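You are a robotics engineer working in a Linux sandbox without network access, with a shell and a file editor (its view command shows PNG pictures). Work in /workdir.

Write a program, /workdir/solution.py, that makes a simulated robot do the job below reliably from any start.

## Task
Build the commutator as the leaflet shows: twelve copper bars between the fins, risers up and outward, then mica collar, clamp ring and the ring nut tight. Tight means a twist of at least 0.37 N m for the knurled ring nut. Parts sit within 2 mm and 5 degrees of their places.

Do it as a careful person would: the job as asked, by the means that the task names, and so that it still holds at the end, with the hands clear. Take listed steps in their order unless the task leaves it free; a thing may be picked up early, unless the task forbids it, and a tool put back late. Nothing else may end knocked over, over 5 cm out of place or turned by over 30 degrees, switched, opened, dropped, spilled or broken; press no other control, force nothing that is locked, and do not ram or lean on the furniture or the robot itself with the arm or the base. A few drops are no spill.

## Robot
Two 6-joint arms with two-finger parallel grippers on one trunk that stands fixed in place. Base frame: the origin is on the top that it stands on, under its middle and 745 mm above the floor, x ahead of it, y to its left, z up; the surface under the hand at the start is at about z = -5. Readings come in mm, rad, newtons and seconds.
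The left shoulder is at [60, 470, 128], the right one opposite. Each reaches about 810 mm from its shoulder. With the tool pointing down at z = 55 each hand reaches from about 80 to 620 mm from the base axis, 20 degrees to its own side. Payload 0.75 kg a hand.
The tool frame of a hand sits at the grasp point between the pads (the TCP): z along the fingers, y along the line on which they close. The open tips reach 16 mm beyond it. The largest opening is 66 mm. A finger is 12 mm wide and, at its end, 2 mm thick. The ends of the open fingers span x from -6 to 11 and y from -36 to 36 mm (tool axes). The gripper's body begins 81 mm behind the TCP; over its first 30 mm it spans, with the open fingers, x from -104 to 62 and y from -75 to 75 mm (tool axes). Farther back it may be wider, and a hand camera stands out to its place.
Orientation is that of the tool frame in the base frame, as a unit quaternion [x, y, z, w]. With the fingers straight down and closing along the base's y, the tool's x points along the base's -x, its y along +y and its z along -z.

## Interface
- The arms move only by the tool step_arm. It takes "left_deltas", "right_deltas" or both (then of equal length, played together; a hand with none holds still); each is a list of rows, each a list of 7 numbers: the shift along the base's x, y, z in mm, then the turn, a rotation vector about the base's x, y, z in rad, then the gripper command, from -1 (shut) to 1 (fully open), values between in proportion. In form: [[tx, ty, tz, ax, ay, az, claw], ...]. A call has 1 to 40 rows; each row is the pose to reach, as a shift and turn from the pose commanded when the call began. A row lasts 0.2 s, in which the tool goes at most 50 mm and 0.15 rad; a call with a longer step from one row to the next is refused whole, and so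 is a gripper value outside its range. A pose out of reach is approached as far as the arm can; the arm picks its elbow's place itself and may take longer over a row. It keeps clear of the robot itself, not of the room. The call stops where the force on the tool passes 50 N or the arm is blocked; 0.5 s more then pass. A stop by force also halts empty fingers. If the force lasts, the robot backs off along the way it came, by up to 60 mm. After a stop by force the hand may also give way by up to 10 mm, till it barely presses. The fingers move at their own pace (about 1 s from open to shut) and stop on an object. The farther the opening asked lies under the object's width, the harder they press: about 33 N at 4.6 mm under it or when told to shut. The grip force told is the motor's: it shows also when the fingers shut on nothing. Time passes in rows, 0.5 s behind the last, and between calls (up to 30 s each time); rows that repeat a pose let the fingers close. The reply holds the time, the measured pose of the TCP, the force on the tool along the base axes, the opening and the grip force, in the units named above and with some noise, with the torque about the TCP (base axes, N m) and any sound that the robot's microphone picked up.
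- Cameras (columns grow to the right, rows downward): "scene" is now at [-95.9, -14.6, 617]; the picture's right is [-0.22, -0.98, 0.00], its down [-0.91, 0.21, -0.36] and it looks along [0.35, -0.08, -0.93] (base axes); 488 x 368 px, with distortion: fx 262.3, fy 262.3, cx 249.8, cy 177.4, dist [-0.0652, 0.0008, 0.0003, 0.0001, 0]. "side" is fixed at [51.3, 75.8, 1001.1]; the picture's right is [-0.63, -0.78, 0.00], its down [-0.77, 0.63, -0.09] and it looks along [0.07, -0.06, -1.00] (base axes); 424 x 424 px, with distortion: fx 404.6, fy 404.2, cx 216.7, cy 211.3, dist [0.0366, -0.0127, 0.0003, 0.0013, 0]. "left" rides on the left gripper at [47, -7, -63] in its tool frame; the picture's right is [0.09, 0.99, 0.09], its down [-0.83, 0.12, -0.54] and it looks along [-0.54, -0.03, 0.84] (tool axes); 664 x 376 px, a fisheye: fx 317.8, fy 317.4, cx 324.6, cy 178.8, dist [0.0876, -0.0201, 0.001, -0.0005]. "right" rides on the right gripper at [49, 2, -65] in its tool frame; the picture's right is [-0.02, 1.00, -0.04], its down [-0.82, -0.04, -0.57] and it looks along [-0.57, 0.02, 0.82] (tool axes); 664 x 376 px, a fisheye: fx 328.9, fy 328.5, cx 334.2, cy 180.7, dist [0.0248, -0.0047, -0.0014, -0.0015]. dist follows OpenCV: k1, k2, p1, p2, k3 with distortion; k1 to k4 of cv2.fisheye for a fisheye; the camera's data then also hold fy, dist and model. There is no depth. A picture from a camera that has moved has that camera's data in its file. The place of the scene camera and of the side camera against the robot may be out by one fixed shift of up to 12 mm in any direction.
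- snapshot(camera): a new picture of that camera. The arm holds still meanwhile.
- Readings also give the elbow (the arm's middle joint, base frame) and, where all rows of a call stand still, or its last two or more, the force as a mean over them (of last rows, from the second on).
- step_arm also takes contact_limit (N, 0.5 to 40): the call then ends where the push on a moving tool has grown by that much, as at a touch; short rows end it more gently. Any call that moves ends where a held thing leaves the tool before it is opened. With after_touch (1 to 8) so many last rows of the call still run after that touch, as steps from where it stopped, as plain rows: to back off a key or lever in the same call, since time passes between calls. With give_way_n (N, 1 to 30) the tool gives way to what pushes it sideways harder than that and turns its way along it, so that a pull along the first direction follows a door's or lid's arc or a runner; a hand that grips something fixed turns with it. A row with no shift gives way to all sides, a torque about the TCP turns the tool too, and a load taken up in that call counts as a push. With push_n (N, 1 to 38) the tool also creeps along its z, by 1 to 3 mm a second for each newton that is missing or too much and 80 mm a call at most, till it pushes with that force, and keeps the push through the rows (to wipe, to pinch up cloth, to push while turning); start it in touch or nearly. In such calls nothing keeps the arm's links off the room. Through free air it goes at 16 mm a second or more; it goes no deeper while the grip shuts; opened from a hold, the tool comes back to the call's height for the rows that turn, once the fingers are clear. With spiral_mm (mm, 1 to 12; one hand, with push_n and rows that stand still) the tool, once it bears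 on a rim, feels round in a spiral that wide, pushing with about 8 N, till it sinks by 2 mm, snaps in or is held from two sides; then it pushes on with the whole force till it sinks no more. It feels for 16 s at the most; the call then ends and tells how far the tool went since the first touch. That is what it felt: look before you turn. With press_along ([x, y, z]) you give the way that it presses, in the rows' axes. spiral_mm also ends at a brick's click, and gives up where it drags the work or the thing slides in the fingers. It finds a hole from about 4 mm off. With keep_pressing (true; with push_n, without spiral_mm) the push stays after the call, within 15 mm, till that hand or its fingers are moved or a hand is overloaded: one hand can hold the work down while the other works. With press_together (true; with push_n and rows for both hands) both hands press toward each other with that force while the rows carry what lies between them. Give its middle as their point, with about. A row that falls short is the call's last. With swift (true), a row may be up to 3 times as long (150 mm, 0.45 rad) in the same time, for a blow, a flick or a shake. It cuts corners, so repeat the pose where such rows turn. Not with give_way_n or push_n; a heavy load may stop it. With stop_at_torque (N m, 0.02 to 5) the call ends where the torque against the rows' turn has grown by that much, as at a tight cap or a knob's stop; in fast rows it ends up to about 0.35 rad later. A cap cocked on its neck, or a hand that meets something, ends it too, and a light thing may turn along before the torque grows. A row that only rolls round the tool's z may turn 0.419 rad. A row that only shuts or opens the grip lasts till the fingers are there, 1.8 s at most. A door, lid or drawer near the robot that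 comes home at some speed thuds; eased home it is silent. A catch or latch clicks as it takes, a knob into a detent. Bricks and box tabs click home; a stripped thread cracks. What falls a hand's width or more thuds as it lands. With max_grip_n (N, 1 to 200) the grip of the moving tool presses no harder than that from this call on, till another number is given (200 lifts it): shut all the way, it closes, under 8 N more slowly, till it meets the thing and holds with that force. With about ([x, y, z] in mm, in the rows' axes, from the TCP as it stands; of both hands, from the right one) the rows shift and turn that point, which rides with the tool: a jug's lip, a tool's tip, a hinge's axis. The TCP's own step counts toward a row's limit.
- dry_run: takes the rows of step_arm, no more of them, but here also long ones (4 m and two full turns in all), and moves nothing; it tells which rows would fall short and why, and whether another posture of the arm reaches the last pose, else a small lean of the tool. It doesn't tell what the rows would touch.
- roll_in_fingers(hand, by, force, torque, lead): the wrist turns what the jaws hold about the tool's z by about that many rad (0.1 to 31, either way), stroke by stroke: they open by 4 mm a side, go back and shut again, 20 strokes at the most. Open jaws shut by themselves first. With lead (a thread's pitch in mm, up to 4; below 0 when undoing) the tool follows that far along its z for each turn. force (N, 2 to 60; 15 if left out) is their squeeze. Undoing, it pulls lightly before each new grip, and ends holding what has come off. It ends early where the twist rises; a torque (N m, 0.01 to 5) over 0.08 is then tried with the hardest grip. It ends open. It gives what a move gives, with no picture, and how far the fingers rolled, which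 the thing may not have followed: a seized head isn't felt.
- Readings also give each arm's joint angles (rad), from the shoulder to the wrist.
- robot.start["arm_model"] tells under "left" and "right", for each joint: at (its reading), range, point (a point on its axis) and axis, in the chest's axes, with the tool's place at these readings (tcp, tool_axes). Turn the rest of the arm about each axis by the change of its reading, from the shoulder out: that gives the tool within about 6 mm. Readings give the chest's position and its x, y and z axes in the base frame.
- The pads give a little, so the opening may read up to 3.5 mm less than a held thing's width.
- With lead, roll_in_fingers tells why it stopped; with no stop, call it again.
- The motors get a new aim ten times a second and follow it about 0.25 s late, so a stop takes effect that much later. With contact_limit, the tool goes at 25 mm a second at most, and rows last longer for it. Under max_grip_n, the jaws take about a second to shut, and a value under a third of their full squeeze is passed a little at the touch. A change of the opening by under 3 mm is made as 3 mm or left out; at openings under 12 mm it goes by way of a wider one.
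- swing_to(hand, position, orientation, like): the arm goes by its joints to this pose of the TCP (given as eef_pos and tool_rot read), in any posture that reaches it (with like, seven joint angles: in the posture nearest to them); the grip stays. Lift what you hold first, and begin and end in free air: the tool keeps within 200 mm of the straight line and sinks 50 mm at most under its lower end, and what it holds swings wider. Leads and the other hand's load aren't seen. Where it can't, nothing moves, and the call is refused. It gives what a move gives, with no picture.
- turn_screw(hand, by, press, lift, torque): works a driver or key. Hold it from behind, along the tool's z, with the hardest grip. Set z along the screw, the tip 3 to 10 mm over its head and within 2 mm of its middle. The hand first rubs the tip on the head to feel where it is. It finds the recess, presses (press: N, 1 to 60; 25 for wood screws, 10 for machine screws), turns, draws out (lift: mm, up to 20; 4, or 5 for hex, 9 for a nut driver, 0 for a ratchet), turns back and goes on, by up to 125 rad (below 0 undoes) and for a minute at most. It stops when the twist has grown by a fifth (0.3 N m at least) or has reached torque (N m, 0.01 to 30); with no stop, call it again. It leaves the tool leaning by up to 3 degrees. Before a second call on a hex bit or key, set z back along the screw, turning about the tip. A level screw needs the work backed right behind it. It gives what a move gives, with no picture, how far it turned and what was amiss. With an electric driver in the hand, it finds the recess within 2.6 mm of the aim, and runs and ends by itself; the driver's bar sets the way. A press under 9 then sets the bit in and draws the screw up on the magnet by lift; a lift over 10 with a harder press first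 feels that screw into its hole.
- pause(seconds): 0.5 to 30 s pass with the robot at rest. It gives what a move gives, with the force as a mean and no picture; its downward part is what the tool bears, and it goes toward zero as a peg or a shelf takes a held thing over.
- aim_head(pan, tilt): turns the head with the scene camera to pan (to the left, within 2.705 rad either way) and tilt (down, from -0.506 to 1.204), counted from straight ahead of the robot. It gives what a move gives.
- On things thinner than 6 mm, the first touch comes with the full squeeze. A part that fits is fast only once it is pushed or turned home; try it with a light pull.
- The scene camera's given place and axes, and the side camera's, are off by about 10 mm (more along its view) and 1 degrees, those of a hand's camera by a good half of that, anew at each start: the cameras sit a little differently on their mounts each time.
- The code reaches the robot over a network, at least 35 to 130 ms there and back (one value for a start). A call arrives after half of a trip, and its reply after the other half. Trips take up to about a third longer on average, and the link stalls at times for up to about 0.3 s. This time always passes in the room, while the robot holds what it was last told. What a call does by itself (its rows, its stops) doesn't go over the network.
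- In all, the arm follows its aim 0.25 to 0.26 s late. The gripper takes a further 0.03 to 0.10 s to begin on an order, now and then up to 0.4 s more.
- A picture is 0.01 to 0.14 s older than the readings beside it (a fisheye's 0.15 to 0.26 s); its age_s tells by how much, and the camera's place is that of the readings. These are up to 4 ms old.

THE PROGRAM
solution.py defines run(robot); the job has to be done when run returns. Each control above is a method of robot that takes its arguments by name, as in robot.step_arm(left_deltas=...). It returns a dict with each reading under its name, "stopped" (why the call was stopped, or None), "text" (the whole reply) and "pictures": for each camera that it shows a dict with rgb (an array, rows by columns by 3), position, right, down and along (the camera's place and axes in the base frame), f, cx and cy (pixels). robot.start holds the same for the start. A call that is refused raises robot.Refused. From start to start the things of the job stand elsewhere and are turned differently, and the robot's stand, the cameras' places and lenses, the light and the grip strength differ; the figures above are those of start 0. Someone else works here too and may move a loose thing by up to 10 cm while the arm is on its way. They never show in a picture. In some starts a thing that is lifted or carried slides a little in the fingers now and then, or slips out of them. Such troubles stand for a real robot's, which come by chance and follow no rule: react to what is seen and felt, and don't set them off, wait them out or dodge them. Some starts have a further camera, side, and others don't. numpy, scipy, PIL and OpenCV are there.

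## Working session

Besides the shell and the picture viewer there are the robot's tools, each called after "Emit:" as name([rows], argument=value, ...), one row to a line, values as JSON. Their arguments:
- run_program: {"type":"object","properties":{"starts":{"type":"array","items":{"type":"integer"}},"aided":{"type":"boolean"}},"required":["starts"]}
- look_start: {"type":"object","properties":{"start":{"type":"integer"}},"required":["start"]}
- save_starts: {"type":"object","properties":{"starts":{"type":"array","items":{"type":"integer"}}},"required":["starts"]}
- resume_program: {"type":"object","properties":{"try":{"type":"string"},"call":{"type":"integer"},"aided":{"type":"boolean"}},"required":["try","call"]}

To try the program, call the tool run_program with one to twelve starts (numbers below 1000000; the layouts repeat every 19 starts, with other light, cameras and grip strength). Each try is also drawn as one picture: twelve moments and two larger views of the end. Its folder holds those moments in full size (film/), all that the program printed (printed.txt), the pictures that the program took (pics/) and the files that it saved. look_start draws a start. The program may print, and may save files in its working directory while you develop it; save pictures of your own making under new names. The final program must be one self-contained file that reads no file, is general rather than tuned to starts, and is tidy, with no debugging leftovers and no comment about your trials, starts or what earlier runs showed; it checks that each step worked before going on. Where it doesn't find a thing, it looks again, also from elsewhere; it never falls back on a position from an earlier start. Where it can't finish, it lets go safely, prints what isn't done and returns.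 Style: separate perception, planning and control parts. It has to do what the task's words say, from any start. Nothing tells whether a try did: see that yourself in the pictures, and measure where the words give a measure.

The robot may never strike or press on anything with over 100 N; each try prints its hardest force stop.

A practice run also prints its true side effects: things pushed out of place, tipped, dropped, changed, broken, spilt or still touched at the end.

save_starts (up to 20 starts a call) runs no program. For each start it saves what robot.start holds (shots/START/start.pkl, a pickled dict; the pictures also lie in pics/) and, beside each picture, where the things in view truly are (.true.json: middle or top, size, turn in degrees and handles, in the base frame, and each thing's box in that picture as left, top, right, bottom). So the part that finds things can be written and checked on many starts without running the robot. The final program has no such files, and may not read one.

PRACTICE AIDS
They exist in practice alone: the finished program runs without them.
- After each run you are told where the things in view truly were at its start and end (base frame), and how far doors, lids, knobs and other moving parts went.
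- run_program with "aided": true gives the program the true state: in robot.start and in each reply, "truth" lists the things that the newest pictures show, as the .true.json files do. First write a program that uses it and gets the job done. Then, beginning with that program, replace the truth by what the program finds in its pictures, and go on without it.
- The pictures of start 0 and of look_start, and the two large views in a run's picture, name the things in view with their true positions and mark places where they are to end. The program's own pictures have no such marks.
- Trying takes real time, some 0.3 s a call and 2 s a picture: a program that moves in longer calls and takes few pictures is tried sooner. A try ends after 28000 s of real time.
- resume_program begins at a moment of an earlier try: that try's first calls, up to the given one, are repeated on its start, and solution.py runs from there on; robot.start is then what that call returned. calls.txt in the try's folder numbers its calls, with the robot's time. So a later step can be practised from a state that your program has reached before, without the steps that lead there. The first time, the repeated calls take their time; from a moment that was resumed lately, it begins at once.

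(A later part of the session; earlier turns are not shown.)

```bash
cd /workdir && cat src/l_hands.py
```

```text
class Hands:
    """Moves one arm at a time, and takes, hands over and lets go of parts."""

    WEIGHTS = {Bar: 1.1, Collar: 0.3, ClampRing: 2.7, Nut: 1.2}

    def __init__(self, robot):
        self.arms = [Arm(robot, side) for side in ("left", "right")]
        self.planner = Planner(self.arms, robot.start["pictures"]["scene"]["position"])
        self.scene = self.held = None

    def in_turn(self):
        return sorted(self.arms, key=lambda arm: arm is not self.arm)

    def look(self):
        return Look(self.arm.picture(), self.arm)

    def travel(self, goal, hang=40.0, radius=50.0):
        obstacles = self.scene.obstacles() if self.scene else np.zeros((0, 4))
        self.arm.move(*self.planner.route(self.arm.tool, goal, obstacles, hang, radius))

    def park(self, but=None):
        for arm in self.in_turn():
            parking = self.planner.parking(arm)
            if arm is not but and length(difference(parking, arm.tool)) > 20:
                self.arm = arm
                self.travel(parking)

    def use(self, arm):
        self.park(but=arm)
        self.arm = arm

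    def sight(self, part, doubt, tilt):
        """Looks at a part again before the fingers come close to it."""
        kind, things = part.kind, self.scene.things(part)
        if self.held:
            things = [(Fingers.solid(self.held.arm.gap), part.place @ self.held.grip)]
        spin = 0.02 * doubt if kind is Bar else 0.001
        fit = self.look().find(self.scene.resting[kind], part.place, [doubt] * 3 + [tilt, tilt, spin], things)
        if fit.score < Fit.FAINT:
            self.forget(part, f"a {kind.NAME} is not where it was seen")
        part.place = fit.place

    def forget(self, part, reason):
        """Gives up on a part until it has been found anew."""
        if part in self.scene.loose:
            self.scene.loose.remove(part)
            self.scene.lost = part.middle
        raise Trouble(reason)

    def grasp(self, plan, doubt=6.0, tilt=0.025):
        arm, part, name = self.arm, plan.part, plan.part.kind.NAME
        arm.opening = 36 if part.kind is Bar else Fingers.OPEN
        self.travel(plan.pick @ shift(z=-2 * doubt - (23 if part.kind is Bar else 48)))
        self.sight(part, doubt, tilt)
        arm.opening = plan.opening
        arm.settle(plan.pick @ shift(z=-16))
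        self.sight(part, 2, tilt)
        if arm.move(plan.pick, step=20, touching=True)[:3] @ plan.pick[:3, 2] > 5:
            self.forget(part, f"something keeps the fingers from a {name}")
        arm.settle(plan.pick, tries=2)
        arm.grip(0)
        if abs(arm.gap - plan.width) > 4:
            self.forget(part, f"the grip missed a {name}")
        plan.close_at(arm.tool)
        self.held, arm.load = plan, self.WEIGHTS[part.kind]

    def take(self, plan):
        self.use(plan.arm)
        self.planner.note(plan)
        self.grasp(plan)
        self.scene.loose.remove(plan.part)
        self.arm.move(shift(z=22) @ self.arm.tool, step=8)

    def release(self, spare):
        """Stops pressing, opens the fingers by so much and draws them back."""
        arm = self.arm
        if self.held and self.held.arm is arm:
            self.held = None
        arm.load = 0.0
        arm.relax()
        arm.grip(min(arm.gap + spare, Fingers.OPEN))
        arm.move(arm.tool @ shift(z=-22), step=8)

    def see_held(self):
        """Sees how the part lies in the fingers, where it may have slid or swung. Returns the look."""
        plan, look = self.held, self.look()
        kind, pads = plan.part.kind, shift(*Fingers.PAD)
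        doubt = [1.5, 3, 3, 0.08, 0.03, 0.03] if kind is Bar else [3, 3, 3, 0.06, 0.06, 0.001]
        for angle in (0, -10, 10, -20, 20):
            expected = look.tool @ pads @ turn(Y, angle * DEG) @ inverse(plan.grip @ pads)
            fit = look.find(self.scene.shapes[kind], expected, doubt)
            if fit.score > Fit.SOUND:
                plan.grip = inverse(fit.place) @ look.tool
                break
        return look

    def carry(self, place):
        """Brings the held part to a pose, high enough for it to turn over on the way."""
        self.travel(place @ self.held.grip, 85, 70)

    def hand_over(self):
        """Lets the other hand take the held part in its usual grip."""
        giver, taking = self.arm, self.planner.handover(self.scene, self.held)
        self.carry(taking.part.place)
        giver.settle(taking.part.place @ self.held.grip, within=3)
        taking.part.place = giver.tool @ inverse(self.held.grip)
        self.arm = taking.arm
        self.grasp(taking, 10, 0.08)
        self.arm = giver
        self.release(12)
        giver.move(giver.tool @ shift(z=-60))
        self.use(taking.arm)

    def set_down(self):
        """Puts the held part on the table, at another spot if something holds the hand up on its way down."""
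        arm, plan = self.arm, self.held
        for _ in range(3):
            place = self.planner.clearing(self.scene, plan)
            self.carry(shift(z=20) @ place)
            self.see_held()
            arm.settle(shift(z=12) @ place @ plan.grip)
            if arm.move(shift(z=-7) @ place @ plan.grip, step=3, touching=True)[2] > -16:
                break
            self.scene.block(place[:2, 3])
        part = Part(plan.part.kind, pose(place[:3, :3], (arm.tool @ inverse(plan.grip))[:3, 3]))
        self.release(12)
        self.scene.loose.append(part)

    def free(self):
        """After a setback: draws back an empty hand, and sets down what is still held."""
        if self.held and self.held.arm.gap < Arm.EMPTY:
            self.scene.lost = self.scene.landing(self.held.arm.tool[:2, 3])
            self.held.arm.load, self.held = 0.0, None
        if not self.held or self.held.arm is not self.arm:
            self.release(8)
        if self.held:
            self.use(self.held.arm)
            self.set_down()


class Scout:
    """Takes the hands' cameras round to find things."""

    def __init__(self, hands):
        self.hands, self.planner = hands, hands.planner
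        self.surveys = itertools.count()

    def visit(self, arm, poses):
        self.hands.use(arm)
        looks = []
        for lookout in poses:
            self.hands.travel(lookout)
            if arm.opening < Fingers.OPEN:
                arm.grip(Fingers.OPEN)
            looks.append(self.hands.look())
        return looks

    def survey(self):
        count = next(self.surveys)
        return [look for arm in self.hands.in_turn() for look in self.visit(arm, self.planner.survey(arm, count))]

    def finger_views(self, arm):
        """Yields views of the open fingers before different backgrounds."""
        arm.opening = Fingers.OPEN
        for yaw in (0, -60, 60):
            arm.move(self.planner.parking(arm) @ turn(Z, yaw * DEG))
            yield View(arm.picture())

    def explore(self):
        """Finds the hub, calibrates both hands on it, and returns the scene with the parts."""
        calibration = Calibration(self.hands.arms)
        for arm in self.hands.arms:
            if not calibration.see_fingers(arm, self.finger_views(arm)):
                raise Trouble(f"the {arm.side} camera does not show its fingers")
        looks = self.survey()
        if not calibration.spot_hub(looks):
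            raise Trouble("the hub is not to be seen")
        for arm in self.hands.in_turn():
            views = self.visit(arm, self.planner.hub_views(arm, calibration.hub))
            if not sum(calibration.see_hub(look, 10) for look in views):
                raise Trouble(f"the {arm.side} camera does not show the hub")
        scene = Scene(calibration.hub, calibration.scale)
        scene.search(looks)
        return scene

    def examine(self, scene, kind, points):
        """Looks closely round each point that is within reach, and yields what is most like the part there."""
        for point in points:
            arm = self.planner.nearest(point)
            views = self.planner.close_views(arm, point, scene)
            if len(views) > 1 and self.planner.between_bases(point[None]):
                looks = self.visit(arm, views)
                closer = [spot for spot in scene.suspects(kind, looks, point) if length(spot - point) < 35]
                yield from (scene.identify(kind, looks, spot) for spot in closer[:1] + [point])

    def seek(self, scene, kind):
        """Finds a missing part: first among all that stands upright, then wherever something like it shows."""
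        near = Part(kind, scene.seats(kind)[0]).middle if scene.lost is None else scene.lost
        looks = self.survey()
        scene.search(looks)
        scene.loose = [part for part in scene.loose if part.kind is not kind or length(part.middle - near) > 20]
        scene.lost = None
        if scene.lacks(kind):
            points, best = scene.suspects(kind, looks, near), Part(kind, None, 0.0)
            for part in itertools.islice(self.examine(scene, kind, points[:3] + [near] + points[3:]), 14):
                best = max(best, part, key=lambda candidate: candidate.score)
                if best.score > Fit.SURE:
                    break
            if best.score < Fit.SOUND:
                raise Trouble(f"a {kind.NAME} is not to be found")
            scene.add(best)
```

```bash
cd /workdir && cat src/m_builder.py
```

```text
class Builder:
    """Runs the job step by step, and checks each step."""

    STEPS, SETBACKS, REPEATS = 70, 16, 4
    TIGHT, AMPLY_TIGHT = 0.42, 0.56

    def __init__(self, robot):
        self.hands = Hands(robot)
        self.scout = Scout(self.hands)
        self.drags = [0.2]
        self.tight = False

    @property
    def arm(self):
        return self.hands.arm

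    @property
    def scene(self):
        return self.hands.scene

    # ------------------------------------------------------------------------------ fitting a part

    def as_seen(self, look, seat, kind, place):
        """The seat as this look shows the hub, past a part at place."""
        scene = self.scene
        hub = look.find(scene.shapes[Hub], scene.hub, [2, 2, 2, 0.01, 0.01, 0.01],
                        scene.things()[1:] + [(scene.shapes[kind], place)])
        return hub.place @ inverse(scene.hub) @ seat if hub.score > Fit.SOUND and hub.sight > 60 else seat

    def insert_bar(self, plan):
        """Lowers the bar a little outside its slot, wedges it in between the fins and pushes it down."""
        arm, tip = self.arm, turn(Y, DEG)
        above = plan.seat @ shift(8, 0, Bar.HEIGHT * self.scene.scale + 9)
        self.hands.travel(above @ plan.grip, plan.grip[2, 3] + 9, Bar.RADIUS + 8)
        for _ in range(3):
            look = self.hands.see_held()
            seat = self.as_seen(look, plan.seat, Bar, look.tool @ inverse(plan.grip))
            arm.settle(seat @ shift(8, 0, 41) @ plan.grip, within=1.2)
            if arm.move(seat @ shift(8, 0, 20) @ tip @ plan.grip, step=6, touching=True)[2] > -5:
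                arm.move(seat @ shift(-3, 0, 20) @ tip @ plan.grip, step=4, touching=True)
                arm.move(seat @ shift(-2, 0, 9) @ tip @ plan.grip, seat @ shift(z=-4) @ plan.grip,
                         step=4, touching=True)
                if (inverse(seat) @ arm.tool @ inverse(plan.grip))[2, 3] < 1.5:
                    return self.hands.release(8)
            arm.move(shift(z=20) @ arm.tool, above @ plan.grip, step=8)
        raise Trouble("a bar does not go into its slot")

    def slip_on(self, plan):
        """Lowers a round part over the shaft as far as it goes."""
        arm, kind, k = self.arm, plan.part.kind, self.scene.scale
        top = k * (Hub.SHAFT_TOP - kind.SEAT)
        bottom = top - 10 * k if kind is Nut else 0
        self.hands.travel(plan.seat @ shift(z=top + 15) @ plan.grip, plan.grip[2, 3] + 15, kind.RADIUS + 15)
        for _ in range(3):
            arm.settle(plan.seat @ shift(z=top + 8) @ plan.grip)
            self.hands.see_held()
            arm.settle(plan.seat @ shift(z=top + 4) @ plan.grip, within=1.0, tries=5)
            if all(arm.move(plan.seat @ shift(z=z) @ plan.grip, step=4, touching=True)[2] > -short
                   for z, short in ((top - 8, 6.5), ((top + bottom) / 2 - 6, 6.5), (bottom - 4, 8.5))):
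                return self.hands.release(12)
        raise Trouble(f"the {kind.NAME} does not go over the shaft")

    def inspect(self, plan):
        """Counts a part as fitted once a look shows it in its seat."""
        scene, kind = self.scene, plan.part.kind
        scene.lost = Part(kind, plan.seat).middle
        self.arm.opening = 50 if kind is Bar else Fingers.OPEN
        for height, yaw in ((55, 0), (75, 40)):
            view = shift(z=height) @ plan.seat @ plan.grip
            self.arm.move(view @ turn(Z, -yaw * DEG * np.sign(self.arm.joints[5])), step=20)
            look = self.hands.look()
            seat = self.as_seen(look, plan.seat, kind, plan.seat)
            fit = look.find(scene.shapes[kind], seat @ shift(z=6 * (kind is Nut)),
                            [2, 2, 4, 0.03, 0.03, 0.03 if kind is Bar else 0.001], scene.things())
            if fit.score > Fit.SOUND and Part(kind, fit.place).sits_on(seat):
                scene.fitted.append(Part(kind, plan.seat))
                scene.lost = None
                return
        raise Trouble(f"a {kind.NAME} is not in its seat")

    def fit(self, kind):
        """Fits one more part of this kind, or stands up one that has fallen over."""
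        plan = self.hands.planner.choose(self.scene, kind, self.arm)
        if plan.cost >= Planner.IMPOSSIBLE:
            self.hands.forget(plan.part, f"a {kind.NAME} is out of reach")
        self.hands.take(plan)
        if plan.seat is None:
            if plan.from_below:
                self.hands.hand_over()
            self.hands.set_down()
        else:
            (self.insert_bar if kind is Bar else self.slip_on)(plan)
            self.inspect(plan)

    # ------------------------------------------------------------------------------ the nut

    def over_nut(self, height, wind):
        """Opens the hand over the nut with the wrist wound back. Returns the nut's height and the pose to grip it."""
        scene, seat = self.scene, self.scene.fitted[-1].place
        grip = pinch(0, Nut.HEIGHT * scene.scale - 2, 0, 0)
        grip = turn(Z, self.arm.joints_for(seat @ grip)[5] + wind) @ grip
        self.arm.opening = width(Nut, scene.scale) + 13
        for above in (16, 40):
            self.hands.travel(seat @ shift(z=height + above) @ grip, hang=0)
            fit = self.hands.look().find(scene.shapes[Nut], seat @ shift(z=height), [2, 2, 3, 0.03, 0.03, 0.001],
                                         scene.things()[:1])
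            if fit.score > Fit.FAINT:
                return fit.place[2, 3] - seat[2, 3], pose(seat[:3, :3], fit.place[:3, 3]) @ grip
        scene.lost = scene.fitted.pop().middle
        raise Trouble("the ring nut is not on the shaft")

    def twist(self):
        """The torque on the wrist beyond that of turning the nut freely."""
        return self.arm.torque[2] - np.median(self.drags)

    def run_down(self, step):
        """Turns the nut until the wrist can go no farther or the twist rises. Tells whether it rose."""
        arm, angle = self.arm, Arm.ROLL - 0.3 - self.arm.joints[5]
        legs = int(angle / step / (Arm.ROWS - 3)) + 1
        try:
            for _ in range(legs):
                arm.roll(angle / legs, Nut.PITCH, step, stop_at_torque=0.35)
                if self.twist() > 0.15:
                    return True
                self.drags.append(arm.torque[2])
        except Trouble:
            return arm.gap > Arm.EMPTY
        return False

    def wring(self):
        """Turns on by degrees; pads that slip bite again on the nut's next facet.

        Returns the most twist that two readings in a row show.
        """
        twists = [-1.0]
        while len(twists) < 34 and min(twists[-2:]) < self.AMPLY_TIGHT:
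            self.arm.roll(DEG, Nut.PITCH)
            twists.append(self.twist())
        return max(map(min, twists, twists[1:]))

    def tighten(self):
        over = shift(z=70) @ self.scene.fitted[-1].place @ DOWN
        arm = self.hands.planner.nearest(over[:3, 3])
        self.hands.use(arm)
        self.hands.travel(over @ turn(Z, -arm.joints_for(over)[5]))
        height = 6.0
        for count in range(10):
            height, grip = self.over_nut(height, Arm.ROLL - count % 3 * 10 * DEG)
            arm.settle(grip, within=1.2, tries=4)
            arm.grip(0)
            arm.relax()
            on_nut = -4 < arm.gap - width(Nut, self.scene.scale) < 1
            tight = on_nut and self.run_down(0.1 if height > 3 else 0.05) and self.wring() > self.TIGHT
            arm.grip(min(arm.gap + 13, Fingers.OPEN))
            if tight:
                break
        else:
            raise Trouble("the fingers cannot get the ring nut tight")
        if self.over_nut(height, -arm.joints[5])[0] > 3:
            raise Trouble("the ring nut is tight above its seat")
        self.tight = True

    # ------------------------------------------------------------------------------ the whole job

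    def step(self):
        if self.scene is None:
            self.hands.scene = self.scout.explore()
        kind = next(filter(self.scene.seats, KINDS), None)
        if kind is None:
            self.tighten()
        elif self.scene.lost is not None or not self.scene.parts(kind):
            self.scout.seek(self.scene, kind)
        else:
            self.fit(kind)

    def build(self):
        """Works until the job is done or setbacks keep coming; returns what stood in the way if it is not done."""
        setbacks, steps = [], iter(range(self.STEPS))
        while True:
            try:
                if setbacks:
                    self.hands.free()
                for _ in steps:
                    self.step()
                    if self.tight:
                        return None
                return "the work makes no headway"
            except Trouble as trouble:
                setbacks.append(str(trouble))
                if len(setbacks) > self.SETBACKS or setbacks.count(setbacks[-1]) > self.REPEATS:
                    return setbacks[-1]

    def leave(self):
        """Lets go of everything and takes both hands clear of the work."""
        for _ in range(3):
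            with contextlib.suppress(Trouble):
                self.hands.free()
                return self.hands.park()

    def undone(self):
        if self.scene is None:
            return "no part is fitted"
        seats = self.scene.seats
        missing = [f"{len(seats(kind))} x {kind.NAME} not fitted" for kind in KINDS if seats(kind)]
        return ", ".join(missing + ["ring nut not made tight in its seat"])


def run(robot):
    builder = Builder(robot)
    try:
        obstacle = builder.build()
    finally:
        builder.leave()
    if obstacle:
        print(f"Not done: {builder.undone()} ({obstacle}).")
    else:
        print("Done: twelve bars, the collar and the clamp ring are fitted, and the ring nut is tight.")
```

```bash
cd /workdir && sed -n 1,203p src/c_parts.py; ls runs/032_start38015 runs/032_start38015/film; tail -n 20 runs/032_start38015/printed.txt | cut -c1-300
```

```text
# ======================================================================================
# Perception: the parts at their nominal size
# ======================================================================================


class Hub:
    """Origin on the axis at the floor of the slots, x through the middle of a slot."""

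    SLOTS = 12
    CORE, CORE_TOP = 28.05, 33.35
    FIN, FIN_TOP, FIN_HALF = 43.95, 33.65, 0.8
    CUP_IN, CUP_OUT, CUP_TOP = 44.8, 51.55, 14.25
    DISC, SEAM = 50.95, -1.15
    SHAFT, SHAFT_TOP, THREAD_FOOT = 11.6, 75.15, 57.25
    PLATE, PLATE_TOP, PLATE_FOOT, CORNER = 71.4, -10.55, -21.15, 11.8
    TABLE = -23.1
    SEAT = 42.9

    @classmethod
    def turned_parts(cls):
        """What looks the same from all sides."""
        s = Shape(2.0)
        s.circle(cls.CORE, cls.CORE_TOP)
        s.tube(0, cls.CORE, 0, cls.CORE_TOP)
        s.circle(cls.CUP_IN, cls.CUP_TOP)
        s.circle(cls.CUP_OUT, cls.CUP_TOP)
        s.circle(cls.DISC, cls.PLATE_TOP)
        s.circle(cls.DISC, cls.SEAM, weight=0.3)
        s.wall(cls.CUP_OUT, cls.PLATE_TOP, cls.CUP_TOP)
        s.tube(cls.CUP_IN, cls.DISC, -2, cls.CUP_TOP)
        s.tube(0, cls.DISC, cls.PLATE_TOP, -1)
        for z in (cls.CORE_TOP, cls.THREAD_FOOT, cls.SHAFT_TOP):
            s.circle(cls.SHAFT, z)
        s.wall(cls.SHAFT, cls.CORE_TOP, cls.SHAFT_TOP)
        s.tube(0, cls.SHAFT, 0, cls.SHAFT_TOP)
        return s

    @classmethod
    def shape(cls):
        s = cls.turned_parts()
        for k in range(cls.SLOTS):
            fin = turn(Z, (k + 0.5) * 2 * np.pi / cls.SLOTS)
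            faces = (-cls.FIN_HALF, cls.FIN_HALF)
            for y in faces:
                s.line(*apply(fin, [[cls.CORE, y, cls.FIN_TOP], [cls.FIN, y, cls.FIN_TOP], [cls.FIN, y, 6]]))
            s.hull(apply(fin, list(itertools.product((20, cls.FIN), faces, (0, cls.FIN_TOP)))))
        straight, corners = cls.PLATE - cls.CORNER, []
        for k in range(4):
            side = turn(Z, k * np.pi / 2)
            for z in (cls.PLATE_TOP, cls.PLATE_FOOT):
                s.line(*apply(side, [[cls.PLATE, -straight, z], [cls.PLATE, straight, z]]))
                s.circle(cls.CORNER, z, centre=apply(side, [straight, straight, 0]),
                         start=k * np.pi / 2, span=np.pi / 2)
                corners += [apply(side, [straight + cls.CORNER * np.cos(a), straight + cls.CORNER * np.sin(a), z])
                            for a in np.linspace(0, np.pi / 2, 4)]
            s.circle(8.45, cls.PLATE_TOP + 1.3, centre=apply(side, [57.3, 57.3, 0]))
        s.hull(corners)
        return s


class Bar:
    """Origin at the foot between the outer corners, x along the riser."""

    NAME, COLOUR = "copper bar", "copper"
    HEIGHT, HALF_WIDTH = 48.3, 10.33
    INNER, INNER_HALF = -14.6, 6.55
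    STEP, STEP_TOP = -6.4, 34.5
    RISER, RISER_HALF, RISER_FOOT = 11.9, 4.9, 36.7
    RADIUS = 16.0
    POCKET, POCKET_FLOOR, RACK_MARGIN = 11.6, 5.8, 27.0

    @staticmethod
    def middle():
        return np.array([-4.0, 0.0, 25.0])

    @staticmethod
    def body():
        """Points that show the part's colour."""
        return grid((Z, 15, 3), (Y, 4, 4)) + [-3, 0, 30]

    @classmethod
    def shape(cls, sunk=0.0):
        """sunk: how much of the foot is out of sight in a pocket."""
        s = Shape(1.0)
        top, root = cls.HEIGHT, 1.1
        step_half = np.interp(cls.STEP, [cls.INNER, 0], [cls.INNER_HALF, cls.HALF_WIDTH])
        for side in (-1, 1):
            outer, inner, step, riser = side * np.array([cls.HALF_WIDTH, cls.INNER_HALF, step_half, cls.RISER_HALF])
            s.line([cls.STEP, 0, top], [cls.STEP, step, top], [0, outer, top], [root, riser, top],
                   [cls.RISER, riser, top], [cls.RISER, side, top], [5.3, side, top], [5.3, 0, top])
            s.line([0, outer, top], [0, outer, sunk])
            s.line([cls.STEP, step, top], [cls.STEP, step, cls.STEP_TOP], [cls.INNER, inner, cls.STEP_TOP],
                   [cls.INNER, inner, sunk])
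            s.line([cls.INNER, inner, cls.STEP_TOP], [cls.INNER, 0, cls.STEP_TOP])
            s.line([cls.STEP, step, cls.STEP_TOP], [cls.STEP, 0, cls.STEP_TOP], weight=0.5)
            s.line([cls.RISER, riser, top], [cls.RISER, riser, cls.RISER_FOOT], [root, riser, cls.RISER_FOOT])
            s.line([cls.RISER, riser, cls.RISER_FOOT], [cls.RISER, 0, cls.RISER_FOOT])
            s.line([root, riser, top], [root, riser, cls.RISER_FOOT], weight=0.5)
            s.line([cls.RISER, side, top], [cls.RISER, side, 41.7], [cls.RISER, 0, 41.7], weight=0.5)
            if not sunk:
                s.line([1.2, 0, 0], [0, outer, 0], [cls.INNER, inner, 0], [cls.INNER, 0, 0])
        for x, half, z in ((cls.INNER, cls.INNER_HALF, cls.STEP_TOP), (cls.STEP, step_half, top)):
            s.hull([[a, side * b, c] for a, b in ((0, cls.HALF_WIDTH), (x, half)) for side in (-1, 1) for c in (0, z)])
        s.hull(list(itertools.product((-1, cls.RISER), (-cls.RISER_HALF, cls.RISER_HALF), (cls.RISER_FOOT, top))))
        return s


class Round:
    """A part that goes over the shaft. Origin on its axis at its underside."""

    BORE = NECK = HEIGHT = RADIUS = FLANGE_TOP = 0.0

    @classmethod
    def middle(cls):
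        return Z * cls.HEIGHT / 2

    @classmethod
    def body(cls):
        """Points that show the part's colour."""
        s = Shape(4.0)
        s.circle((cls.BORE + cls.RADIUS) / 2, cls.FLANGE_TOP or cls.HEIGHT)
        return s.points

    @classmethod
    def shape(cls):
        s = Shape(1.5)
        s.circle(cls.BORE, cls.HEIGHT)
        s.circle(cls.NECK, cls.HEIGHT)
        s.circle(cls.BORE, 0, weight=0.3)
        s.circle(cls.NECK, cls.FLANGE_TOP, weight=0.5)
        s.wall(cls.NECK, cls.FLANGE_TOP, cls.HEIGHT)
        s.tube(cls.BORE, cls.NECK, 0, cls.HEIGHT)
        if cls.FLANGE_TOP:
            s.circle(cls.RADIUS, cls.FLANGE_TOP)
            s.circle(cls.RADIUS, 0)
            s.tube(cls.BORE, cls.RADIUS, 0, cls.FLANGE_TOP)
        return s


class Collar(Round):
    NAME, COLOUR = "mica collar", "amber"
    BORE, NECK, HEIGHT, RADIUS, FLANGE_TOP = 12.35, 15.7, 19.1, 35.3, 1.8
    SEAT = Hub.CORE_TOP


class ClampRing(Round):
    NAME, COLOUR = "clamp ring", "grey"
    BORE, NECK, HEIGHT, RADIUS, FLANGE_TOP = 16.35, 24.0, 23.2, 35.1, 5.3
    SEAT = Collar.SEAT + Collar.FLANGE_TOP


class Nut(Round):
    NAME, COLOUR = "ring nut", "grey"
    PITCH = 1.5
    BORE, NECK, HEIGHT, RADIUS = 12.0, 22.5, 12.5, 22.5
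    SEAT = ClampRing.SEAT + ClampRing.HEIGHT


KINDS = Bar, Collar, ClampRing, Nut


class Fingers:
    """In the tool's frame."""

    PAD = np.array([3.0, 0.0, 11.0])
    OPEN = 66.0
    BODY_RADIUS, BODY_BACK = 128.0, 81.0

    @staticmethod
    def shape(gap):
        """The edges that the hand's camera sees."""
        s = Shape(1.2)
        for side in (-1, 1):
            far, near, outer, far_back, near_back, outer_back, recess = [
                np.array([x, side * (gap / 2 + y), z]) for x, y, z in
                ((-1.08, 0, 16), (8.79, 0, 15.9), (8.79, 1.55, 15.9), (-21.4, 5.6, -40), (16.5, 4, -24),
                 (17.5, 20.8, -28), (6.9, 4, -24))]
            s.line(far, near, outer, weight=3)
            s.line(far, far_back)
            s.line(outer, outer_back)
            if gap > 20:
                s.line(near, near_back, weight=0.5)
                s.line(far, recess, weight=0.5)
        return s

    @staticmethod
    def solid(gap):
        s = Shape()
        for side in (-1, 1):
            for sections in ((((-1.1, 8.8), (0, 1.6), 16), ((-31, 25), (8.5, 38), -68)),
                             (((-10, 18), (20, 32), -29), ((-10, 21), (20, 52), -40), ((-30, 25), (20, 70), -80))):
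                s.hull([[x, side * (gap / 2 + y), z] for xs, ys, z in sections for x in xs for y in ys])
        return s

    @staticmethod
    def bulk(gap):
        """Points on the outside of the fingers, the camera and the gripper's body."""
        fingers = [np.linspace([x0, side * (gap / 2 + 2), 16], [x1, side * min(gap / 2 + 48, 75), -81], 18)
                   for x0, x1 in ((-1, -31), (9, 25)) for side in (-1, 1)]
        camera = grid((X, 18, 18), (Y, 20, 20)) + [50, 0, -55]
        return np.vstack(fingers + [camera, grid((X, 83, 41.5), (Y, 75, 37.5)) + [-21, 0, -81]])


runs/032_start38015:
calls.txt
film
film.png
log.pkl
pics
printed.txt
say.txt
solution.py

runs/032_start38015/film:
00_0s.png
01_27s.png
02_71s.png
03_100s.png
04_138s.png
05_176s.png
06_270s.png
07_336s.png
08_417s.png
09_514s.png
10_710s.png
11_811s.png
trouble #366 row 1 steps farther than a row can; nothing moved
trouble #366 row 1 steps farther than a row can; nothing moved
trouble #366 row 1 steps farther than a row can; nothing moved
trouble #366 row 1 steps farther than a row can; nothing moved
trouble #366 row 1 steps farther than a row can; nothing moved
trouble #366 row 1 steps farther than a row can; nothing moved
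trouble #366 row 1 steps farther than a row can; nothing moved
trouble #366 row 1 steps farther than a row can; nothing moved
Not done: 1 x clamp ring not fitted, 1 x ring nut not fitted, ring nut not made tight in its seat (row 1 steps farther than a row can; nothing moved).
cpu 63 MB 238
```

```bash
cd /workdir && cat dev/hook.py; cat dev/tr.sh; cat dev/e11.py; cat dev/mk.sh; cat dev/show.py; cat dev/lib.py
```

```text
# ---- development hooks (not part of the final program)
import pickle as _pk, time as _time, traceback as _tb
np.set_printoptions(suppress=True, linewidth=200, precision=2)
class _Log:
    f=None
    def append(s,e):
        if s.f is None: s.f=open('log.pkl','wb'); _pk.dump(_F[1].start,s.f)
        _pk.dump(e,s.f); s.f.flush()
def _load(run):
    import glob; f=open(sorted(glob.glob('/workdir/runs/%s*/log.pkl'%run))[0],'rb'); st=_pk.load(f); L=[]
    if isinstance(st,tuple): return st
    try:
        while 1: L.append(_pk.load(f))
    except EOFError: return st,L
LOG=_Log(); _F=[None]
def say(*a):
    if _F[0] is None: _F[0]=open('say.txt','w')
    print(*a,file=_F[0],flush=True)
def tw(d): return np.r_[d[:3],np.degrees(d[3:])].round(1)
def fr(T): return np.r_[T[:3,3],np.degrees(T[:2,2]),np.degrees(heading(T))].round(1)
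class Spy:
    def __init__(s,robot):
        s._r=robot; s.n=0; s.pics=0; s.old=[]
        if 'REPLAY' in globals():
            s.start,log=_load(REPLAY[0])
            s.old=[e for e in log if e[2] is not None and e[3]<=REPLAY[1]]
        else: s.start=robot.start
        _F.append(s)
    def __getattr__(s,k):
        f=getattr(s._r,k)
        if not callable(f) or k=='Refused': return f
        def g(**kw):
            if s.n<len(s.old):
                k0,kw0,r,_=s.old[s.n]; assert k0==k,('replay differs',s.n+1,k0,k)
                for key in kw:
                    if key.endswith('deltas') and (key not in kw0 or np.abs(np.subtract(kw[key][-1],kw0[key][-1])).max()>.05): say('   REPLAY MISMATCH',s.n+1)
            else: r=f(**kw)
            s.n+=1; s.last=r; LOG.append((k,kw,r,s.n))
            if k=='snapshot': s.pics+=1
            STD=("left_mean","right_mean",'time_s','left_eef','left_tool','left_wrist','left_torque','left_finger','left_grip','left_joint ','left_elbow','right_eef','right_tool','right_wrist','right_torque','right_finger','right_grip','right_joint ','right_elbow','chest','head','left joints allow','right joints allow')
            ex=[l for l in r.get('text','').split('\n') if not l.startswith(STD)]
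            if ex and k!='snapshot': say('   #%d'%s.n,k,ex)
            return r
        return g
_move=Arm.move
def move(self,*g,**k):
    d=_move(self,*g,**k); say('   #%d'%self.robot.n,self.side[0],'move',g[-1][:3,3].round(1),'left',tw(d),'F',self.robot.last[self.side+'_wrist_force'],'gap',self.gap,'Tz',self.robot.last[self.side+'_torque'][2],'T' if k.get('touching') else '')
    LOG.append(('move',dict(side=self.side,goal=g[-1],cmd=self.command,q=self.joints,touch=k.get('touching')),None,self.robot.n)); return d
Arm.move=move
_run=run
def run(robot):
    t=_time.process_time()
    try: _run(Spy(robot))
    except BaseException: say(_tb.format_exc()); print(_tb.format_exc()[-600:])
    finally:
        import resource; print('cpu',round(_time.process_time()-t),'MB',resource.getrusage(resource.RUSAGE_SELF).ru_maxrss//1000)
_learn=Lag.learn
def learn(self,*a):
    LOG.append(('learn',dict(side=self.linkage.shoulder[1]>0,a=a),None,_F[1].n)); _learn(self,*a)
Lag.learn=learn
_QUIET=[0]
def _wrap(cls,name,quiet=False,after=None):
    f=getattr(cls,name)
    def g(self,*a,**k):
        if not _QUIET[0]: say('#%d'%_F[1].n,name.upper(),*[getattr(x,'NAME','') for x in a])
        _QUIET[0]+=quiet
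        try: r=f(self,*a,**k)
        finally: _QUIET[0]-=quiet
        if after: after(self,r,*a)
        return r
    setattr(cls,name,g)
_find=Look.find
def find(self,shape,exp,doubt,things=(),*m,**k):
    f=_find(self,shape,exp,doubt,things,*m,**k)
    if not _QUIET[0]:
        d=difference(inverse(exp)@f.place,np.eye(4))
        say('   #%d'%self.n,'find',len(shape.points),'score %.2f sight %d'%(f.score,f.sight),fr(f.place),'vs exp',tw(d))
        LOG.append(('fit',dict(name=len(shape.points),px=self.edges(shape,f.frame,self.blockers(things))[2],frame=f.frame,score=f.score,sight=f.sight,d=d,who=_tb.extract_stack()[-2].name,args=(exp,doubt,[(len(s.points),T) for s,T in things]),cal=(self.arm.side,self.joints,self.arm.offsets,self.arm.mount,self.arm.gap)),None,self.n))
    return f
Look.find=find
_li=Look.__init__
def li(self,p,arm):
    _li(self,p,arm); self.n=_F[1].n; LOG.append(('view',dict(side=arm.side,joints=arm.joints,gap=arm.gap,tag=_tb.extract_stack()[-3].name),None,self.n))
Look.__init__=li
def _cal(c,r,*a):
    if c.hub is not None: say('   cal',r,fr(c.hub),round(c.scale,4),[np.degrees(a.offsets).round(1) for a in c.arms])
    LOG.append(('cal',dict(hub=c.hub,scale=c.scale,arms={a.side:(a.offsets,a.mount) for a in c.arms}),None,_F[1].n))
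_wrap(Calibration,'see_fingers',after=lambda c,r,*a: say('   score',r))
_wrap(Calibration,'spot_hub',True,_cal); _wrap(Calibration,'see_hub',after=lambda *a: _QUIET[0] or _cal(*a))
_wrap(Scene,'search',True,lambda s,r,*a: [say('   ',p.kind.NAME,fr(p.place),round(p.score,2)) for p in s.loose])
_wrap(Planner,'choose',after=lambda s,p,*a: say('   plan',p.arm.side,round(p.cost,2),fr(p.part.place),'lean',round(np.degrees(lean(p.part.place))),'tilt',round(np.degrees(slant(p.grip))),'slant',round(np.degrees(slant(p.pick))),'width',round(p.width,1),round(p.opening),'roll',p.arm.joints_for(p.pick)[5].round(2),*(['RESCUE'] if p.seat is None else ['->',fr(p.seat),p.arm.joints_for(p.seat@p.grip)[5].round(2),'slack',p.arm.linkage.slack(p.seat@p.grip).round()])))
for _c,_ns in((Builder,('insert_bar','slip_on','inspect','over_nut','tighten','leave')),(Hands,('take','release','hand_over','set_down','free','see_held')),(Scout,('survey','seek'))):
    for _n in _ns: _wrap(_c,_n)
_wrap(Planner,'close_views',after=lambda s,r,a,p,sc: say('   examined',p.round(),len(r)))
_wrap(Scene,'suspects',True,lambda s,r,*a: say('   ',[p.round().tolist() for p in r[:5]]))
_wrap(Scene,'identify',True)
_wrap(Builder,'wring',after=lambda s,r,*a: (say('   twist',r,np.round(s.drags,2)),r and print('twist',round(r,2))))
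_tumble=tumble
def tumble(*a):
    f=_tumble(*a); say('   tumble %.2f'%f.score,fr(f.frame),'lean',round(np.degrees(lean(f.frame))))
    for l in a[0]: LOG.append(('fit',dict(name='t',px=l.edges(a[1],inverse(l.camera)@f.frame)[2],score=f.score,sight=f.sight,d=np.zeros(6),who='tumble'),None,l.n))
    return f
_locate=locate
def locate(*a,**k):
    f=_locate(*a,**k); say('   fingers %.2f'%f.score); return f
def _ti(self,m):
    Exception.__init__(self,m)
    if 'torque' not in str(m) and 'twist' not in str(m): say('TROUBLE',m); print('trouble #%d'%_F[1].n,str(m)[:90])
Trouble.__init__=_ti
_roll=Arm.roll
def roll(self,a,*r,**k):
    try: _roll(self,a,*r,**k)
    finally: say('   #%d roll %.1f'%(_F[1].n,np.degrees(a)),'q5 %.1f'%np.degrees(self.joints[5]),'tq',self.torque[2],'gap',self.gap,'F',_F[1].last[self.side+'_wrist_force'],'pad',apply(self.tool,Fingers.PAD).round(1))
Arm.roll=roll
_grip=Arm.grip
def grip(self,*a,**k):
    _grip(self,*a,**k); say('   #%d grip'%_F[1].n,np.round(a),'gap',self.gap,'pad',apply(self.tool,Fingers.PAD).round(1))
Arm.grip=grip
#!/bin/bash
# tr.sh RUN [from] [to] : say.txt without the survey's moves
awk -v a=${2:-0} -v b=${3:-99999} '{ if (match($0,/#[0-9]+/)) n=substr($0,RSTART+1,RLENGTH-1)+0 } /^#[0-9]+ [A-Z]/ {q=($2=="SURVEY"||$2=="SEARCH"||$2=="CLOSE_VIEWS")} n>=a && n<=b && (!q || /^#/ || /TROUBLE|examined/)' /workdir/runs/$1*/say.txt | sed -e 's/  */ /g' -e 's/\[ /[/g' -e 's/ \]/]/g' -e 's/ Tz [-0-9.]*//' | cut -c1-170
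REPLAY=('030_start2018',495)
def _leave(self):
    arm=self.arm
    for dz,roll,dx in ((0,0,0),(0,8,0),(0,16,0),(0,24,0),(-3,0,0),(-3,8,0),(-3,16,0),(-3,24,0),(2.5,0,0),(2.5,12,0)):
        h,grip=self.over_nut(0.5,(40+roll)*DEG)
        arm.settle(shift(z=dz)@grip@shift(dx),within=1.0,tries=4)
        arm.grip(0); arm.relax(); T=[]; G=[arm.gap]
        for k in range(14):
            try: arm.roll(1.5*DEG,0)
            except Trouble: break
            T.append(int(round(arm.torque[2]*100))); G.append(arm.gap)
        print(dz,roll,'F',arm.robot.last[arm.side+'_grip_force'],T,G[0],min(G),max(G))
        arm.grip(min(arm.gap+13,66))
Builder.leave=_leave
#!/bin/bash
# mk.sh [experiment] -> solution.py with dev hooks ; mk.sh final -> clean
cd /workdir
if [ "$1" = final ]; then cat src/*.py > solution.py; else cat src/*.py $@ dev/hook.py > solution.py; fi
python -m py_compile solution.py && wc -l solution.py
# show.py run cols scale n1 n2 ... : pictures of calls with the fitted edges
import sys,pickle,glob,cv2,numpy as np
RUN,cols,sc=sys.argv[1],int(sys.argv[2]),float(sys.argv[3])
exec(open('/workdir/dev/lib.py').read()); st,LOG=load(RUN)
ims=[]
for a in sys.argv[4:]:
    plain=a.endswith('p'); a=a.rstrip('p'); crop=None
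    if ':' in a: a,*crop=a.split(':'); crop=[int(c) for c in crop]
    n=int(a)
    r=[r for k,_,r,m in LOG if k=='snapshot' and m==n][0]; name,p=list(r['pictures'].items())[0]
    im=((p['rgb'][...,::-1]/255.)**0.75*255).astype(np.uint8); im=cv2.resize(im,None,fx=sc,fy=sc,interpolation=cv2.INTER_CUBIC if sc>1 else cv2.INTER_AREA)
    for i,f in enumerate([f for k,f,_,m in LOG if k=='fit' and m==n and not plain]):
        for q in f['px']: cv2.circle(im,tuple(np.round(((q+0.5)*sc-0.5)*16).astype(int)),10 if sc>1.5 else 3,[(0,255,0),(255,255,0),(0,255,255),(255,0,255)][i%4],-1,cv2.LINE_AA,4)
    if name in('left','right'): im=np.ascontiguousarray(im[::-1,::-1])
    if crop: im=cv2.getRectSubPix(im,(int(crop[2]*sc),int(crop[3]*sc)),(crop[0]*sc+.5,crop[1]*sc+.5))
    cv2.putText(im,a,(4,16),0,0.5,(0,255,255),1); ims.append(im)
H=max(i.shape[0] for i in ims);W=max(i.shape[1] for i in ims)
ims=[np.pad(i,((0,H-i.shape[0]),(0,W-i.shape[1]),(0,0))) for i in ims]
while len(ims)%cols: ims.append(np.zeros_like(ims[0]))
cv2.imwrite('/workdir/tmp/a.png',np.vstack([np.hstack(ims[i:i+cols]) for i in range(0,len(ims),cols)]))
import glob,pickle,numpy as np,cv2,json,time
np.set_printoptions(suppress=True,linewidth=200,precision=3)
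for f in sorted(glob.glob('/workdir/src/*.py')): exec(compile(open(f).read(),f,'exec'))
def snaps(run):
    out=[]
    for k,r in pickle.load(open(glob.glob(f'/workdir/runs/{run}*/log.pkl')[0],'rb')):
        if k=='snap':
            v=View(list(r['pictures'].values())[0]); v.r=r; v.tag=r['tag']; v.side=r['side']; v.raw=list(r['pictures'].values())[0]['rgb']; out.append(v)
    return out
def draw(v,items,sc=2,crop=None,blockers=(),text=None,gamma=0.7):
    im=((np.asarray(getattr(v,'raw',v.rgb))[...,::-1]/255.)**gamma*255).astype(np.uint8)
    im=cv2.resize(im,None,fx=sc,fy=sc,interpolation=cv2.INTER_CUBIC)
    allp=[]
    for n,(sh,fr) in enumerate(items):
        px=v.edges(sh,fr,blockers)[2]; allp.append(px)
        for p in px: cv2.circle(im,tuple(np.round(((p+0.5)*sc-0.5)*16).astype(int)),12 if sc>1.5 else 6,[(0,255,0),(255,255,0),(0,255,255),(255,0,255)][n%4],-1,cv2.LINE_AA,4)
    if crop:
        c=(allp[0].min(0)+allp[0].max(0))/2*sc if len(allp) and len(allp[0]) else v.centre*sc
        im=cv2.getRectSubPix(im,crop,tuple(float(round(x))+.5 for x in c))
    if v.fisheye: im=np.ascontiguousarray(im[::-1,::-1])
    if text: cv2.putText(im,text,(4,16),0,0.5,(0,255,255),1)
    return im
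def sheet(ims,cols,out='/workdir/tmp/a.png'):
    ims=list(ims)
    while len(ims)%cols: ims.append(np.zeros_like(ims[0]))
    cv2.imwrite(out,np.vstack([np.hstack(ims[i:i+cols]) for i in range(0,len(ims),cols)]))
def load(run):
    f=open(sorted(glob.glob('/workdir/runs/%s*/log.pkl'%run))[0],'rb'); st=pickle.load(f); L=[]
    if isinstance(st,tuple): return st
    try:
        while 1: L.append(pickle.load(f))
    except EOFError: return st,L
def survey(run):
    st,LOG=load(run)
    class Rb: start=st
    arms={s:Arm(Rb,s) for s in('left','right')}; cal=Calibration(list(arms.values()))
    for s,a in arms.items(): cal.see_fingers(a,View(st['pictures'][s]))
    V=[]
    for i,(k,kw,r,n) in enumerate(LOG):
        if k=='view' and kw['tag']=='survey':
            a=arms[kw['side']]; p=LOG[i-1][2]['pictures'][a.side]; a.joints=kw['joints']; a.gap=kw['gap']; v=Look(p,a); v.raw=p['rgb']; v.n=n; V.append(v)
    return st,cal,V
def truth(s):
    T={}
    for cam in ('scene','side','left','right'):
        try: th=json.load(open(f'/workdir/shots/{s}/pics/000_{cam}.true.json'))['things']
        except Exception: continue
        for t in th: T[(t['name'],tuple(t['centre']))]=t
    return list(T.values())
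def replay(run):
    """start, arms (final calibration), scene, {n: look factory}, log"""
    st,LOG=load(run)
    class Rb: start=st
    arms={s:Arm(Rb,s) for s in('left','right')}
    c=[kw for k,kw,r,n in LOG if k=='cal'][-1]
    for s,a in arms.items(): a.offsets,a.mount=c['arms'][s]
    pics={n:r['pictures'] for k,kw,r,n in LOG if k=='snapshot'}; views={n:kw for k,kw,r,n in LOG if k=='view'}
    def look(n):
        kw=views[n]; a=arms[kw['side']]; a.joints=kw['joints']; a.gap=kw['gap']; v=Look(pics[n][a.side],a); v.raw=pics[n][a.side]['rgb']; v.n=n; return v
    return Scene(c['hub'],c['scale']),views,look,LOG
NM={Collar:'mica',ClampRing:'steel',Nut:'knur',Bar:'copper'}
```

```bash
cd /workdir && python dev/show.py 032_start38015 2 1.0 362 362p && dev/tr.sh 032_start38015 333 351; tail -n 5 runs/032_start38015/calls.txt | cut -c1-200; for r in runs/03[02]_*; do echo $r $(grep -A14 SLIP_ON $r/say.txt | grep ' T$' | sed -e 's/  */ /g' -e 's/\[ /[/g' | awk '{printf "%s %s %s |",$8,$9,$10}'); done
```

```text
 #333 l move [325.9 217.7 37.] left [0.2 0.1 -0.4 -0.1 -0.1 0.1] F [2.1, -0.2, 4.0] gap 49.0 
 #334 find 532 score 0.59 sight 259 [325. 220.6 -1.6 -0.3 0.3 0.] vs exp [0.2 0.4 0.3 0.1 -0.1 -0.]
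 #335 l move [326.1 218. 21.4] left [-0.4 0. -0.5 -0.1 -0. -0.4] F [2.0, 0.5, 3.0] gap 49.0 T
 #336 grip [0] gap 32.0 pad [324.7 219.9 10.9]
 #337 l move [325.8 217.2 43.9] left [-0.1 0.2 0.8 -0.1 -0.2 -0.2] F [0.7, 0.9, -5.9] gap 32.0 
#337 SLIP_ON 
 #338 l move [278.9 46.7 138.2] left [0.7 0.8 -1.1 -0. -0.1 -0.] F [-3.9, 9.1, -2.7] gap 32.0 
 #339 l move [278.9 46.7 131.2] left [-0.1 0.2 0.3 0.2 0.1 0.2] F [0.7, -2.7, 2.6] gap 32.0 
#339 SEE_HELD
 #340 find 532 score 0.44 sight 247 [277.1 49.5 107.5 0.1 0.2 -58.2] vs exp [-0.1 -0. 0.1 -0.1 0.1 -0.]
 #341 l move [278.9 46.7 127.2] left [-0.5 0.6 -0.3 0.4 -0. 0.1] F [1.4, -1.1, 3.0] gap 32.0 
 #342 l move [278.9 46.7 115.2] left [-0.5 0.6 -0.3 -0.1 -0. 0.] F [1.0, -0.1, 3.6] gap 32.0 T
 #343 l move [278.9 46.7 95.3] left [-0.2 -0.2 0.3 -0.2 -0.1 -0.1] F [1.1, -1.9, 2.3] gap 32.0 T
 #344 l move [278.9 46.7 75.5] left [-0.5 0.3 -5.3 -0. 0. -0.1] F [2.2, -2.7, 10.8] gap 32.0 T
#344 RELEASE 
 #346 grip [44.] gap 43.9 pad [277.1 49.1 69.8]
 #347 l move [278.8 46.6 102.8] left [0.1 0.4 0.9 -0.2 -0.1 -0.1] F [0.7, 0.9, -3.9] gap 43.9 
#347 INSPECT 
 #348 l move [278.9 46.7 134.5] left [0.1 -0.5 0.3 -0.2 -0.1 -0.1] F [-0.1, 0.8, -4.2] gap 66.0 
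 #349 find 2007 score 0.53 sight 186 [277.1 50.2 21. -0. 0. 9.7] vs exp [0.2 0.5 -0.1 -0. -0. 0.2]
 #349 find 532 score 0.53 sight 185 [277.6 49.1 56.2 -0.1 0.9 -57.8] vs exp [1.3 -0.1 0.2 -0.4 -0.8 0.]
#349 CHOOSE clamp ring 
 plan right 7.07 [361. -86.9 -2.9 0. 0. -0.] lean 0 tilt 15 slant 15 width 50.2 66 roll -0.89 -> [277. 49.7 57.9 0. 0. 77.] -0.22 slack 72.0
#349 TAKE 
 #351 l move [340. 370. 200.] left [0.7 0.7 -2.2 0.2 0.2 -0.2] F [6.2, -3.7, 2.2] gap 66.0 
362 798.2 s snapshot
363 799.5 s step_arm
364 801.5 s step_arm
365 804.1 s step_arm
366 806.9 s step_arm
runs/030_start2013 [0.5 0.4 -0.7 |[0.4 0.1 -0.2 |[0.3 0.5 -5.3 |[0.6 -0.1 0. |[0.6 -0.3 -2. |[0.1 -0.5 -5. |[0.6 0.1 -1.6 |left [0.3 0.3 |[0. 0.7 -1.9 |
runs/030_start2014 [-0.2 0.5 -0.1 |left [-0.3 0.5 |[-0.1 0.3 -4.8 |[0.2 0.2 -0.6 |[0.4 0.6 -3.4 |left [-0. -1. |left [-0.9 -0.8 |left [0.2 -0.5 |left [-0.1 -0.6 |
runs/030_start2015 [-0.9 -0.3 -1.5 |[0.2 -0.3 0.2 |[-0.3 0.6 -5.6 |[-0.4 0.4 -0. |[-0.9 -0.5 0. |left [-1.2 -1.1 |[-0.4 0.2 1.1 |[-0.1 -0.2 0.7 |[-0.1 -0.2 -2.3 |
runs/030_start2016 left [-0.5 0.3 |[0. -0.8 -0.9 |left [-0.3 0.5 |[-0.7 -0.2 -0.2 |[-0.7 -0.7 -0.7 |left [-1. -0.7 |[-0.7 -0. 0.3 |[-0.8 -0.4 1.1 |[-0.7 -0.4 -2.1 |
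runs/030_start2017 [1.2 0.3 -0.5 |[0.6 0.9 -0.9 |[0.2 -0.6 -5.3 |left [0.4 1.5 |[0. -0.1 0.6 |[0.3 -0.7 -4.9 |[0.1 0.7 -1.1 |[-0.9 0.4 -1.5 |[-0.9 0.4 -4.6 |
runs/030_start2018 [0.6 0.3 0. |[0.5 0.6 -0.1 |[0.3 -0.1 -5.5 |[0.3 -0.1 0.5 |left [-0.1 0.1 |[-0.3 0.6 -5.2 |[0.3 -0.3 -0.9 |[-0.3 -0.2 -1.3 |[-0.1 -0.3 -3.1 |
runs/030_start2019 left [-0.7 -0.1 |[-0.7 -0. -0.9 |[-1.3 0.2 -5. |[0.6 -0.2 1. |[0.4 -0.3 0.4 |[-0.1 -1.4 -5.4 |[-0. -0.7 -1. |left [-0.6 -1. |[-0.6 -1. -1.4 |
runs/030_start31001 [-0.1 0.5 -0.1 |[-0.1 0.7 0.8 |[-0.4 -0.2 -5.6 |[-0.4 0.1 0.1 |[-0.6 -0.3 -2.4 |[-1.1 0.3 -5. |[0.6 -0.5 -0.4 |[0.1 -0.5 -0. |[0. -0.8 -1.7 |
runs/030_start31002 left [-0. 0.4 |[-0.3 0.2 -0.3 |[-0.3 0.4 -4.9 |[-0. 0.9 -1. |[0.3 0.6 -0.6 |[0.1 -1.1 -4.9 |[0. -0.2 0.9 |[-0.1 -0.1 -2. |[-0.2 -0.3 -2.8 |
runs/030_start31003 [-1. -0.6 -0.5 |[-0.5 -0.7 -0.9 |[-0.3 -0.6 -4.9 |[0.6 -0.2 1.3 |[1.1 -0.5 0.2 |[0.5 0.5 -5.1 |[-0.1 -0.1 -0.9 |[-0. -0.4 -0.7 |[-0. -0.4 -3.7 |
runs/030_start31004 left [0.5 -0.2 |[-0.1 0.2 0.3 |[0.2 0.5 -5.9 |[-1. 1.2 -0.8 |[-1.3 0.6 0.4 |left [-1.6 0.1 |[0.1 -0.3 -3.6 |[0.4 -0.2 -2.3 |[0.5 0.5 -2.2 |
runs/030_start31005 [0.4 0.2 -0.4 |[-0.2 0.3 0.6 |[0.1 0.6 -5.1 |[0.3 0.8 1.9 |[1. 0.9 0.4 |[-0.8 -0.3 -4.7 |[-0.5 0.7 0. |[-0.5 -0.1 -1.2 |[-0.4 0. -2.5 |
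runs/032_start38000 [0.3 0.1 -2.1 |[-0.1 0.2 -2.4 |[-0.1 0.5 -5. |[0.2 0.9 -0.3 |[0.9 1. -1. |[0.4 -0.6 -5.2 |[-0.2 -0.3 -1.7 |[-0.4 -0.3 -0.7 |[-0.2 -0.9 -2.3 |
runs/032_start38003 [-0.5 0.8 1.1 |[-0.1 -0.4 2.3 |[-0.1 -1. -5.4 |[1.1 0.7 1. |[0.5 0.8 -1.4 |[0.3 0.1 -5.3 |[-0.5 0.3 -1. |left [-0.1 -0. |[-0.3 0.4 -3.8 |
runs/032_start38004 [0.7 0.5 0.2 |[0.3 0.5 -0.7 |[0.3 -0.1 -5.7 |[-1.2 -0.1 -2.1 |[-1. -0.4 -0.7 |[-0.5 0.5 -5.6 |[-0.9 -0.1 -0.4 |[-0.4 -0.3 -0.1 |[-0.4 -0.3 -3.1 |
runs/032_start38007 left [-0.1 0.5 |[0.1 -0. -1. |[-0. -0.5 -5.7 |[-0.2 0.5 -2.9 |[-0.2 0.5 -1.3 |left [-0.2 0.1 |[0. -0.3 -1.2 |[0.1 0.2 -1.8 |[-0. 0.2 -4.9 |
runs/032_start38009 [0.2 -0.9 -3.9 |[-0.3 -0.1 -1. |[-0.1 -1.5 -6. |[0.8 -0.2 -1.4 |[-0.2 -0.9 0.7 |[-0.1 -1.3 -5.4 |left [0.1 1.1 |[-0.1 0.8 -0.4 |[-0. 0.8 -3.3 |
runs/032_start38010 [-0.2 0.4 -2.3 |[0.3 -0.6 -1.1 |left [-0.5 0.6 |[0.6 -0.4 -2.6 |[1.4 1.1 -2.2 |left [-0.2 -0.4 |[-0.7 -0.3 -1.5 |[-0.1 0.1 -0.7 |left [-0.3 -0.4 |
runs/032_start38011 [-0.8 -0.6 -1.1 |[-0.7 -0.9 -0.4 |[-0.7 -0.7 -0.1 |[-0.4 -0.6 -1.2 |[-0.2 -1.1 -2.5 |
runs/032_start38014 [0. 0.2 -0.9 |[0.2 -0.6 0.4 |[-0.1 -0.6 -5.5 |[0.7 -0.6 -3.1 |[0.9 -0.7 -3.2 |[0.7 0.6 -5.4 |[-0.4 -0.5 -1. |[-0.8 -0.5 -1.8 |[-0.7 -0.4 -2.9 |
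runs/032_start38015 [-0.5 0.6 -0.3 |[-0.2 -0.2 0.3 |[-0.5 0.3 -5.3 |[-1. 0.6 -0.3 |left [-2.1 -1.8 |left [-2.7 -3. |
runs/032_start38023 [0.1 -0.4 -1.6 |[0.4 -0.4 0.2 |[-0.2 -0.5 -5.2 |[-0.7 0.4 -2.9 |[0.1 -0.1 -1.5 |[-0.5 1. -5.1 |left [-0.2 -0.6 |[-0.6 -0.3 -1.5 |[-0.8 -0.6 -2.7 |
runs/032_start38033 [-0.1 -0.3 0.3 |[0. -0.6 -0.4 |[-0. -0.9 -5.6 |[-0.2 0.1 0. |[-0.1 -0.1 0.1 |[0.5 0.7 -5.4 |[-0.3 0.1 -0.3 |[-0.7 -0.6 -0.6 |[-0.7 -0.6 -3.6 |
runs/032_start38034 [-0.6 -0.2 -0.3 |[-0.7 -0.5 -0.6 |left [-0.7 0.1 |[-0.5 0.1 -1.9 |[-0.9 0.3 -1.6 |[-1.4 -1. -5.4 |[0.1 -0.2 -2.7 |[0.4 0.5 -0.2 |[0.1 0.4 -2.1 |
```

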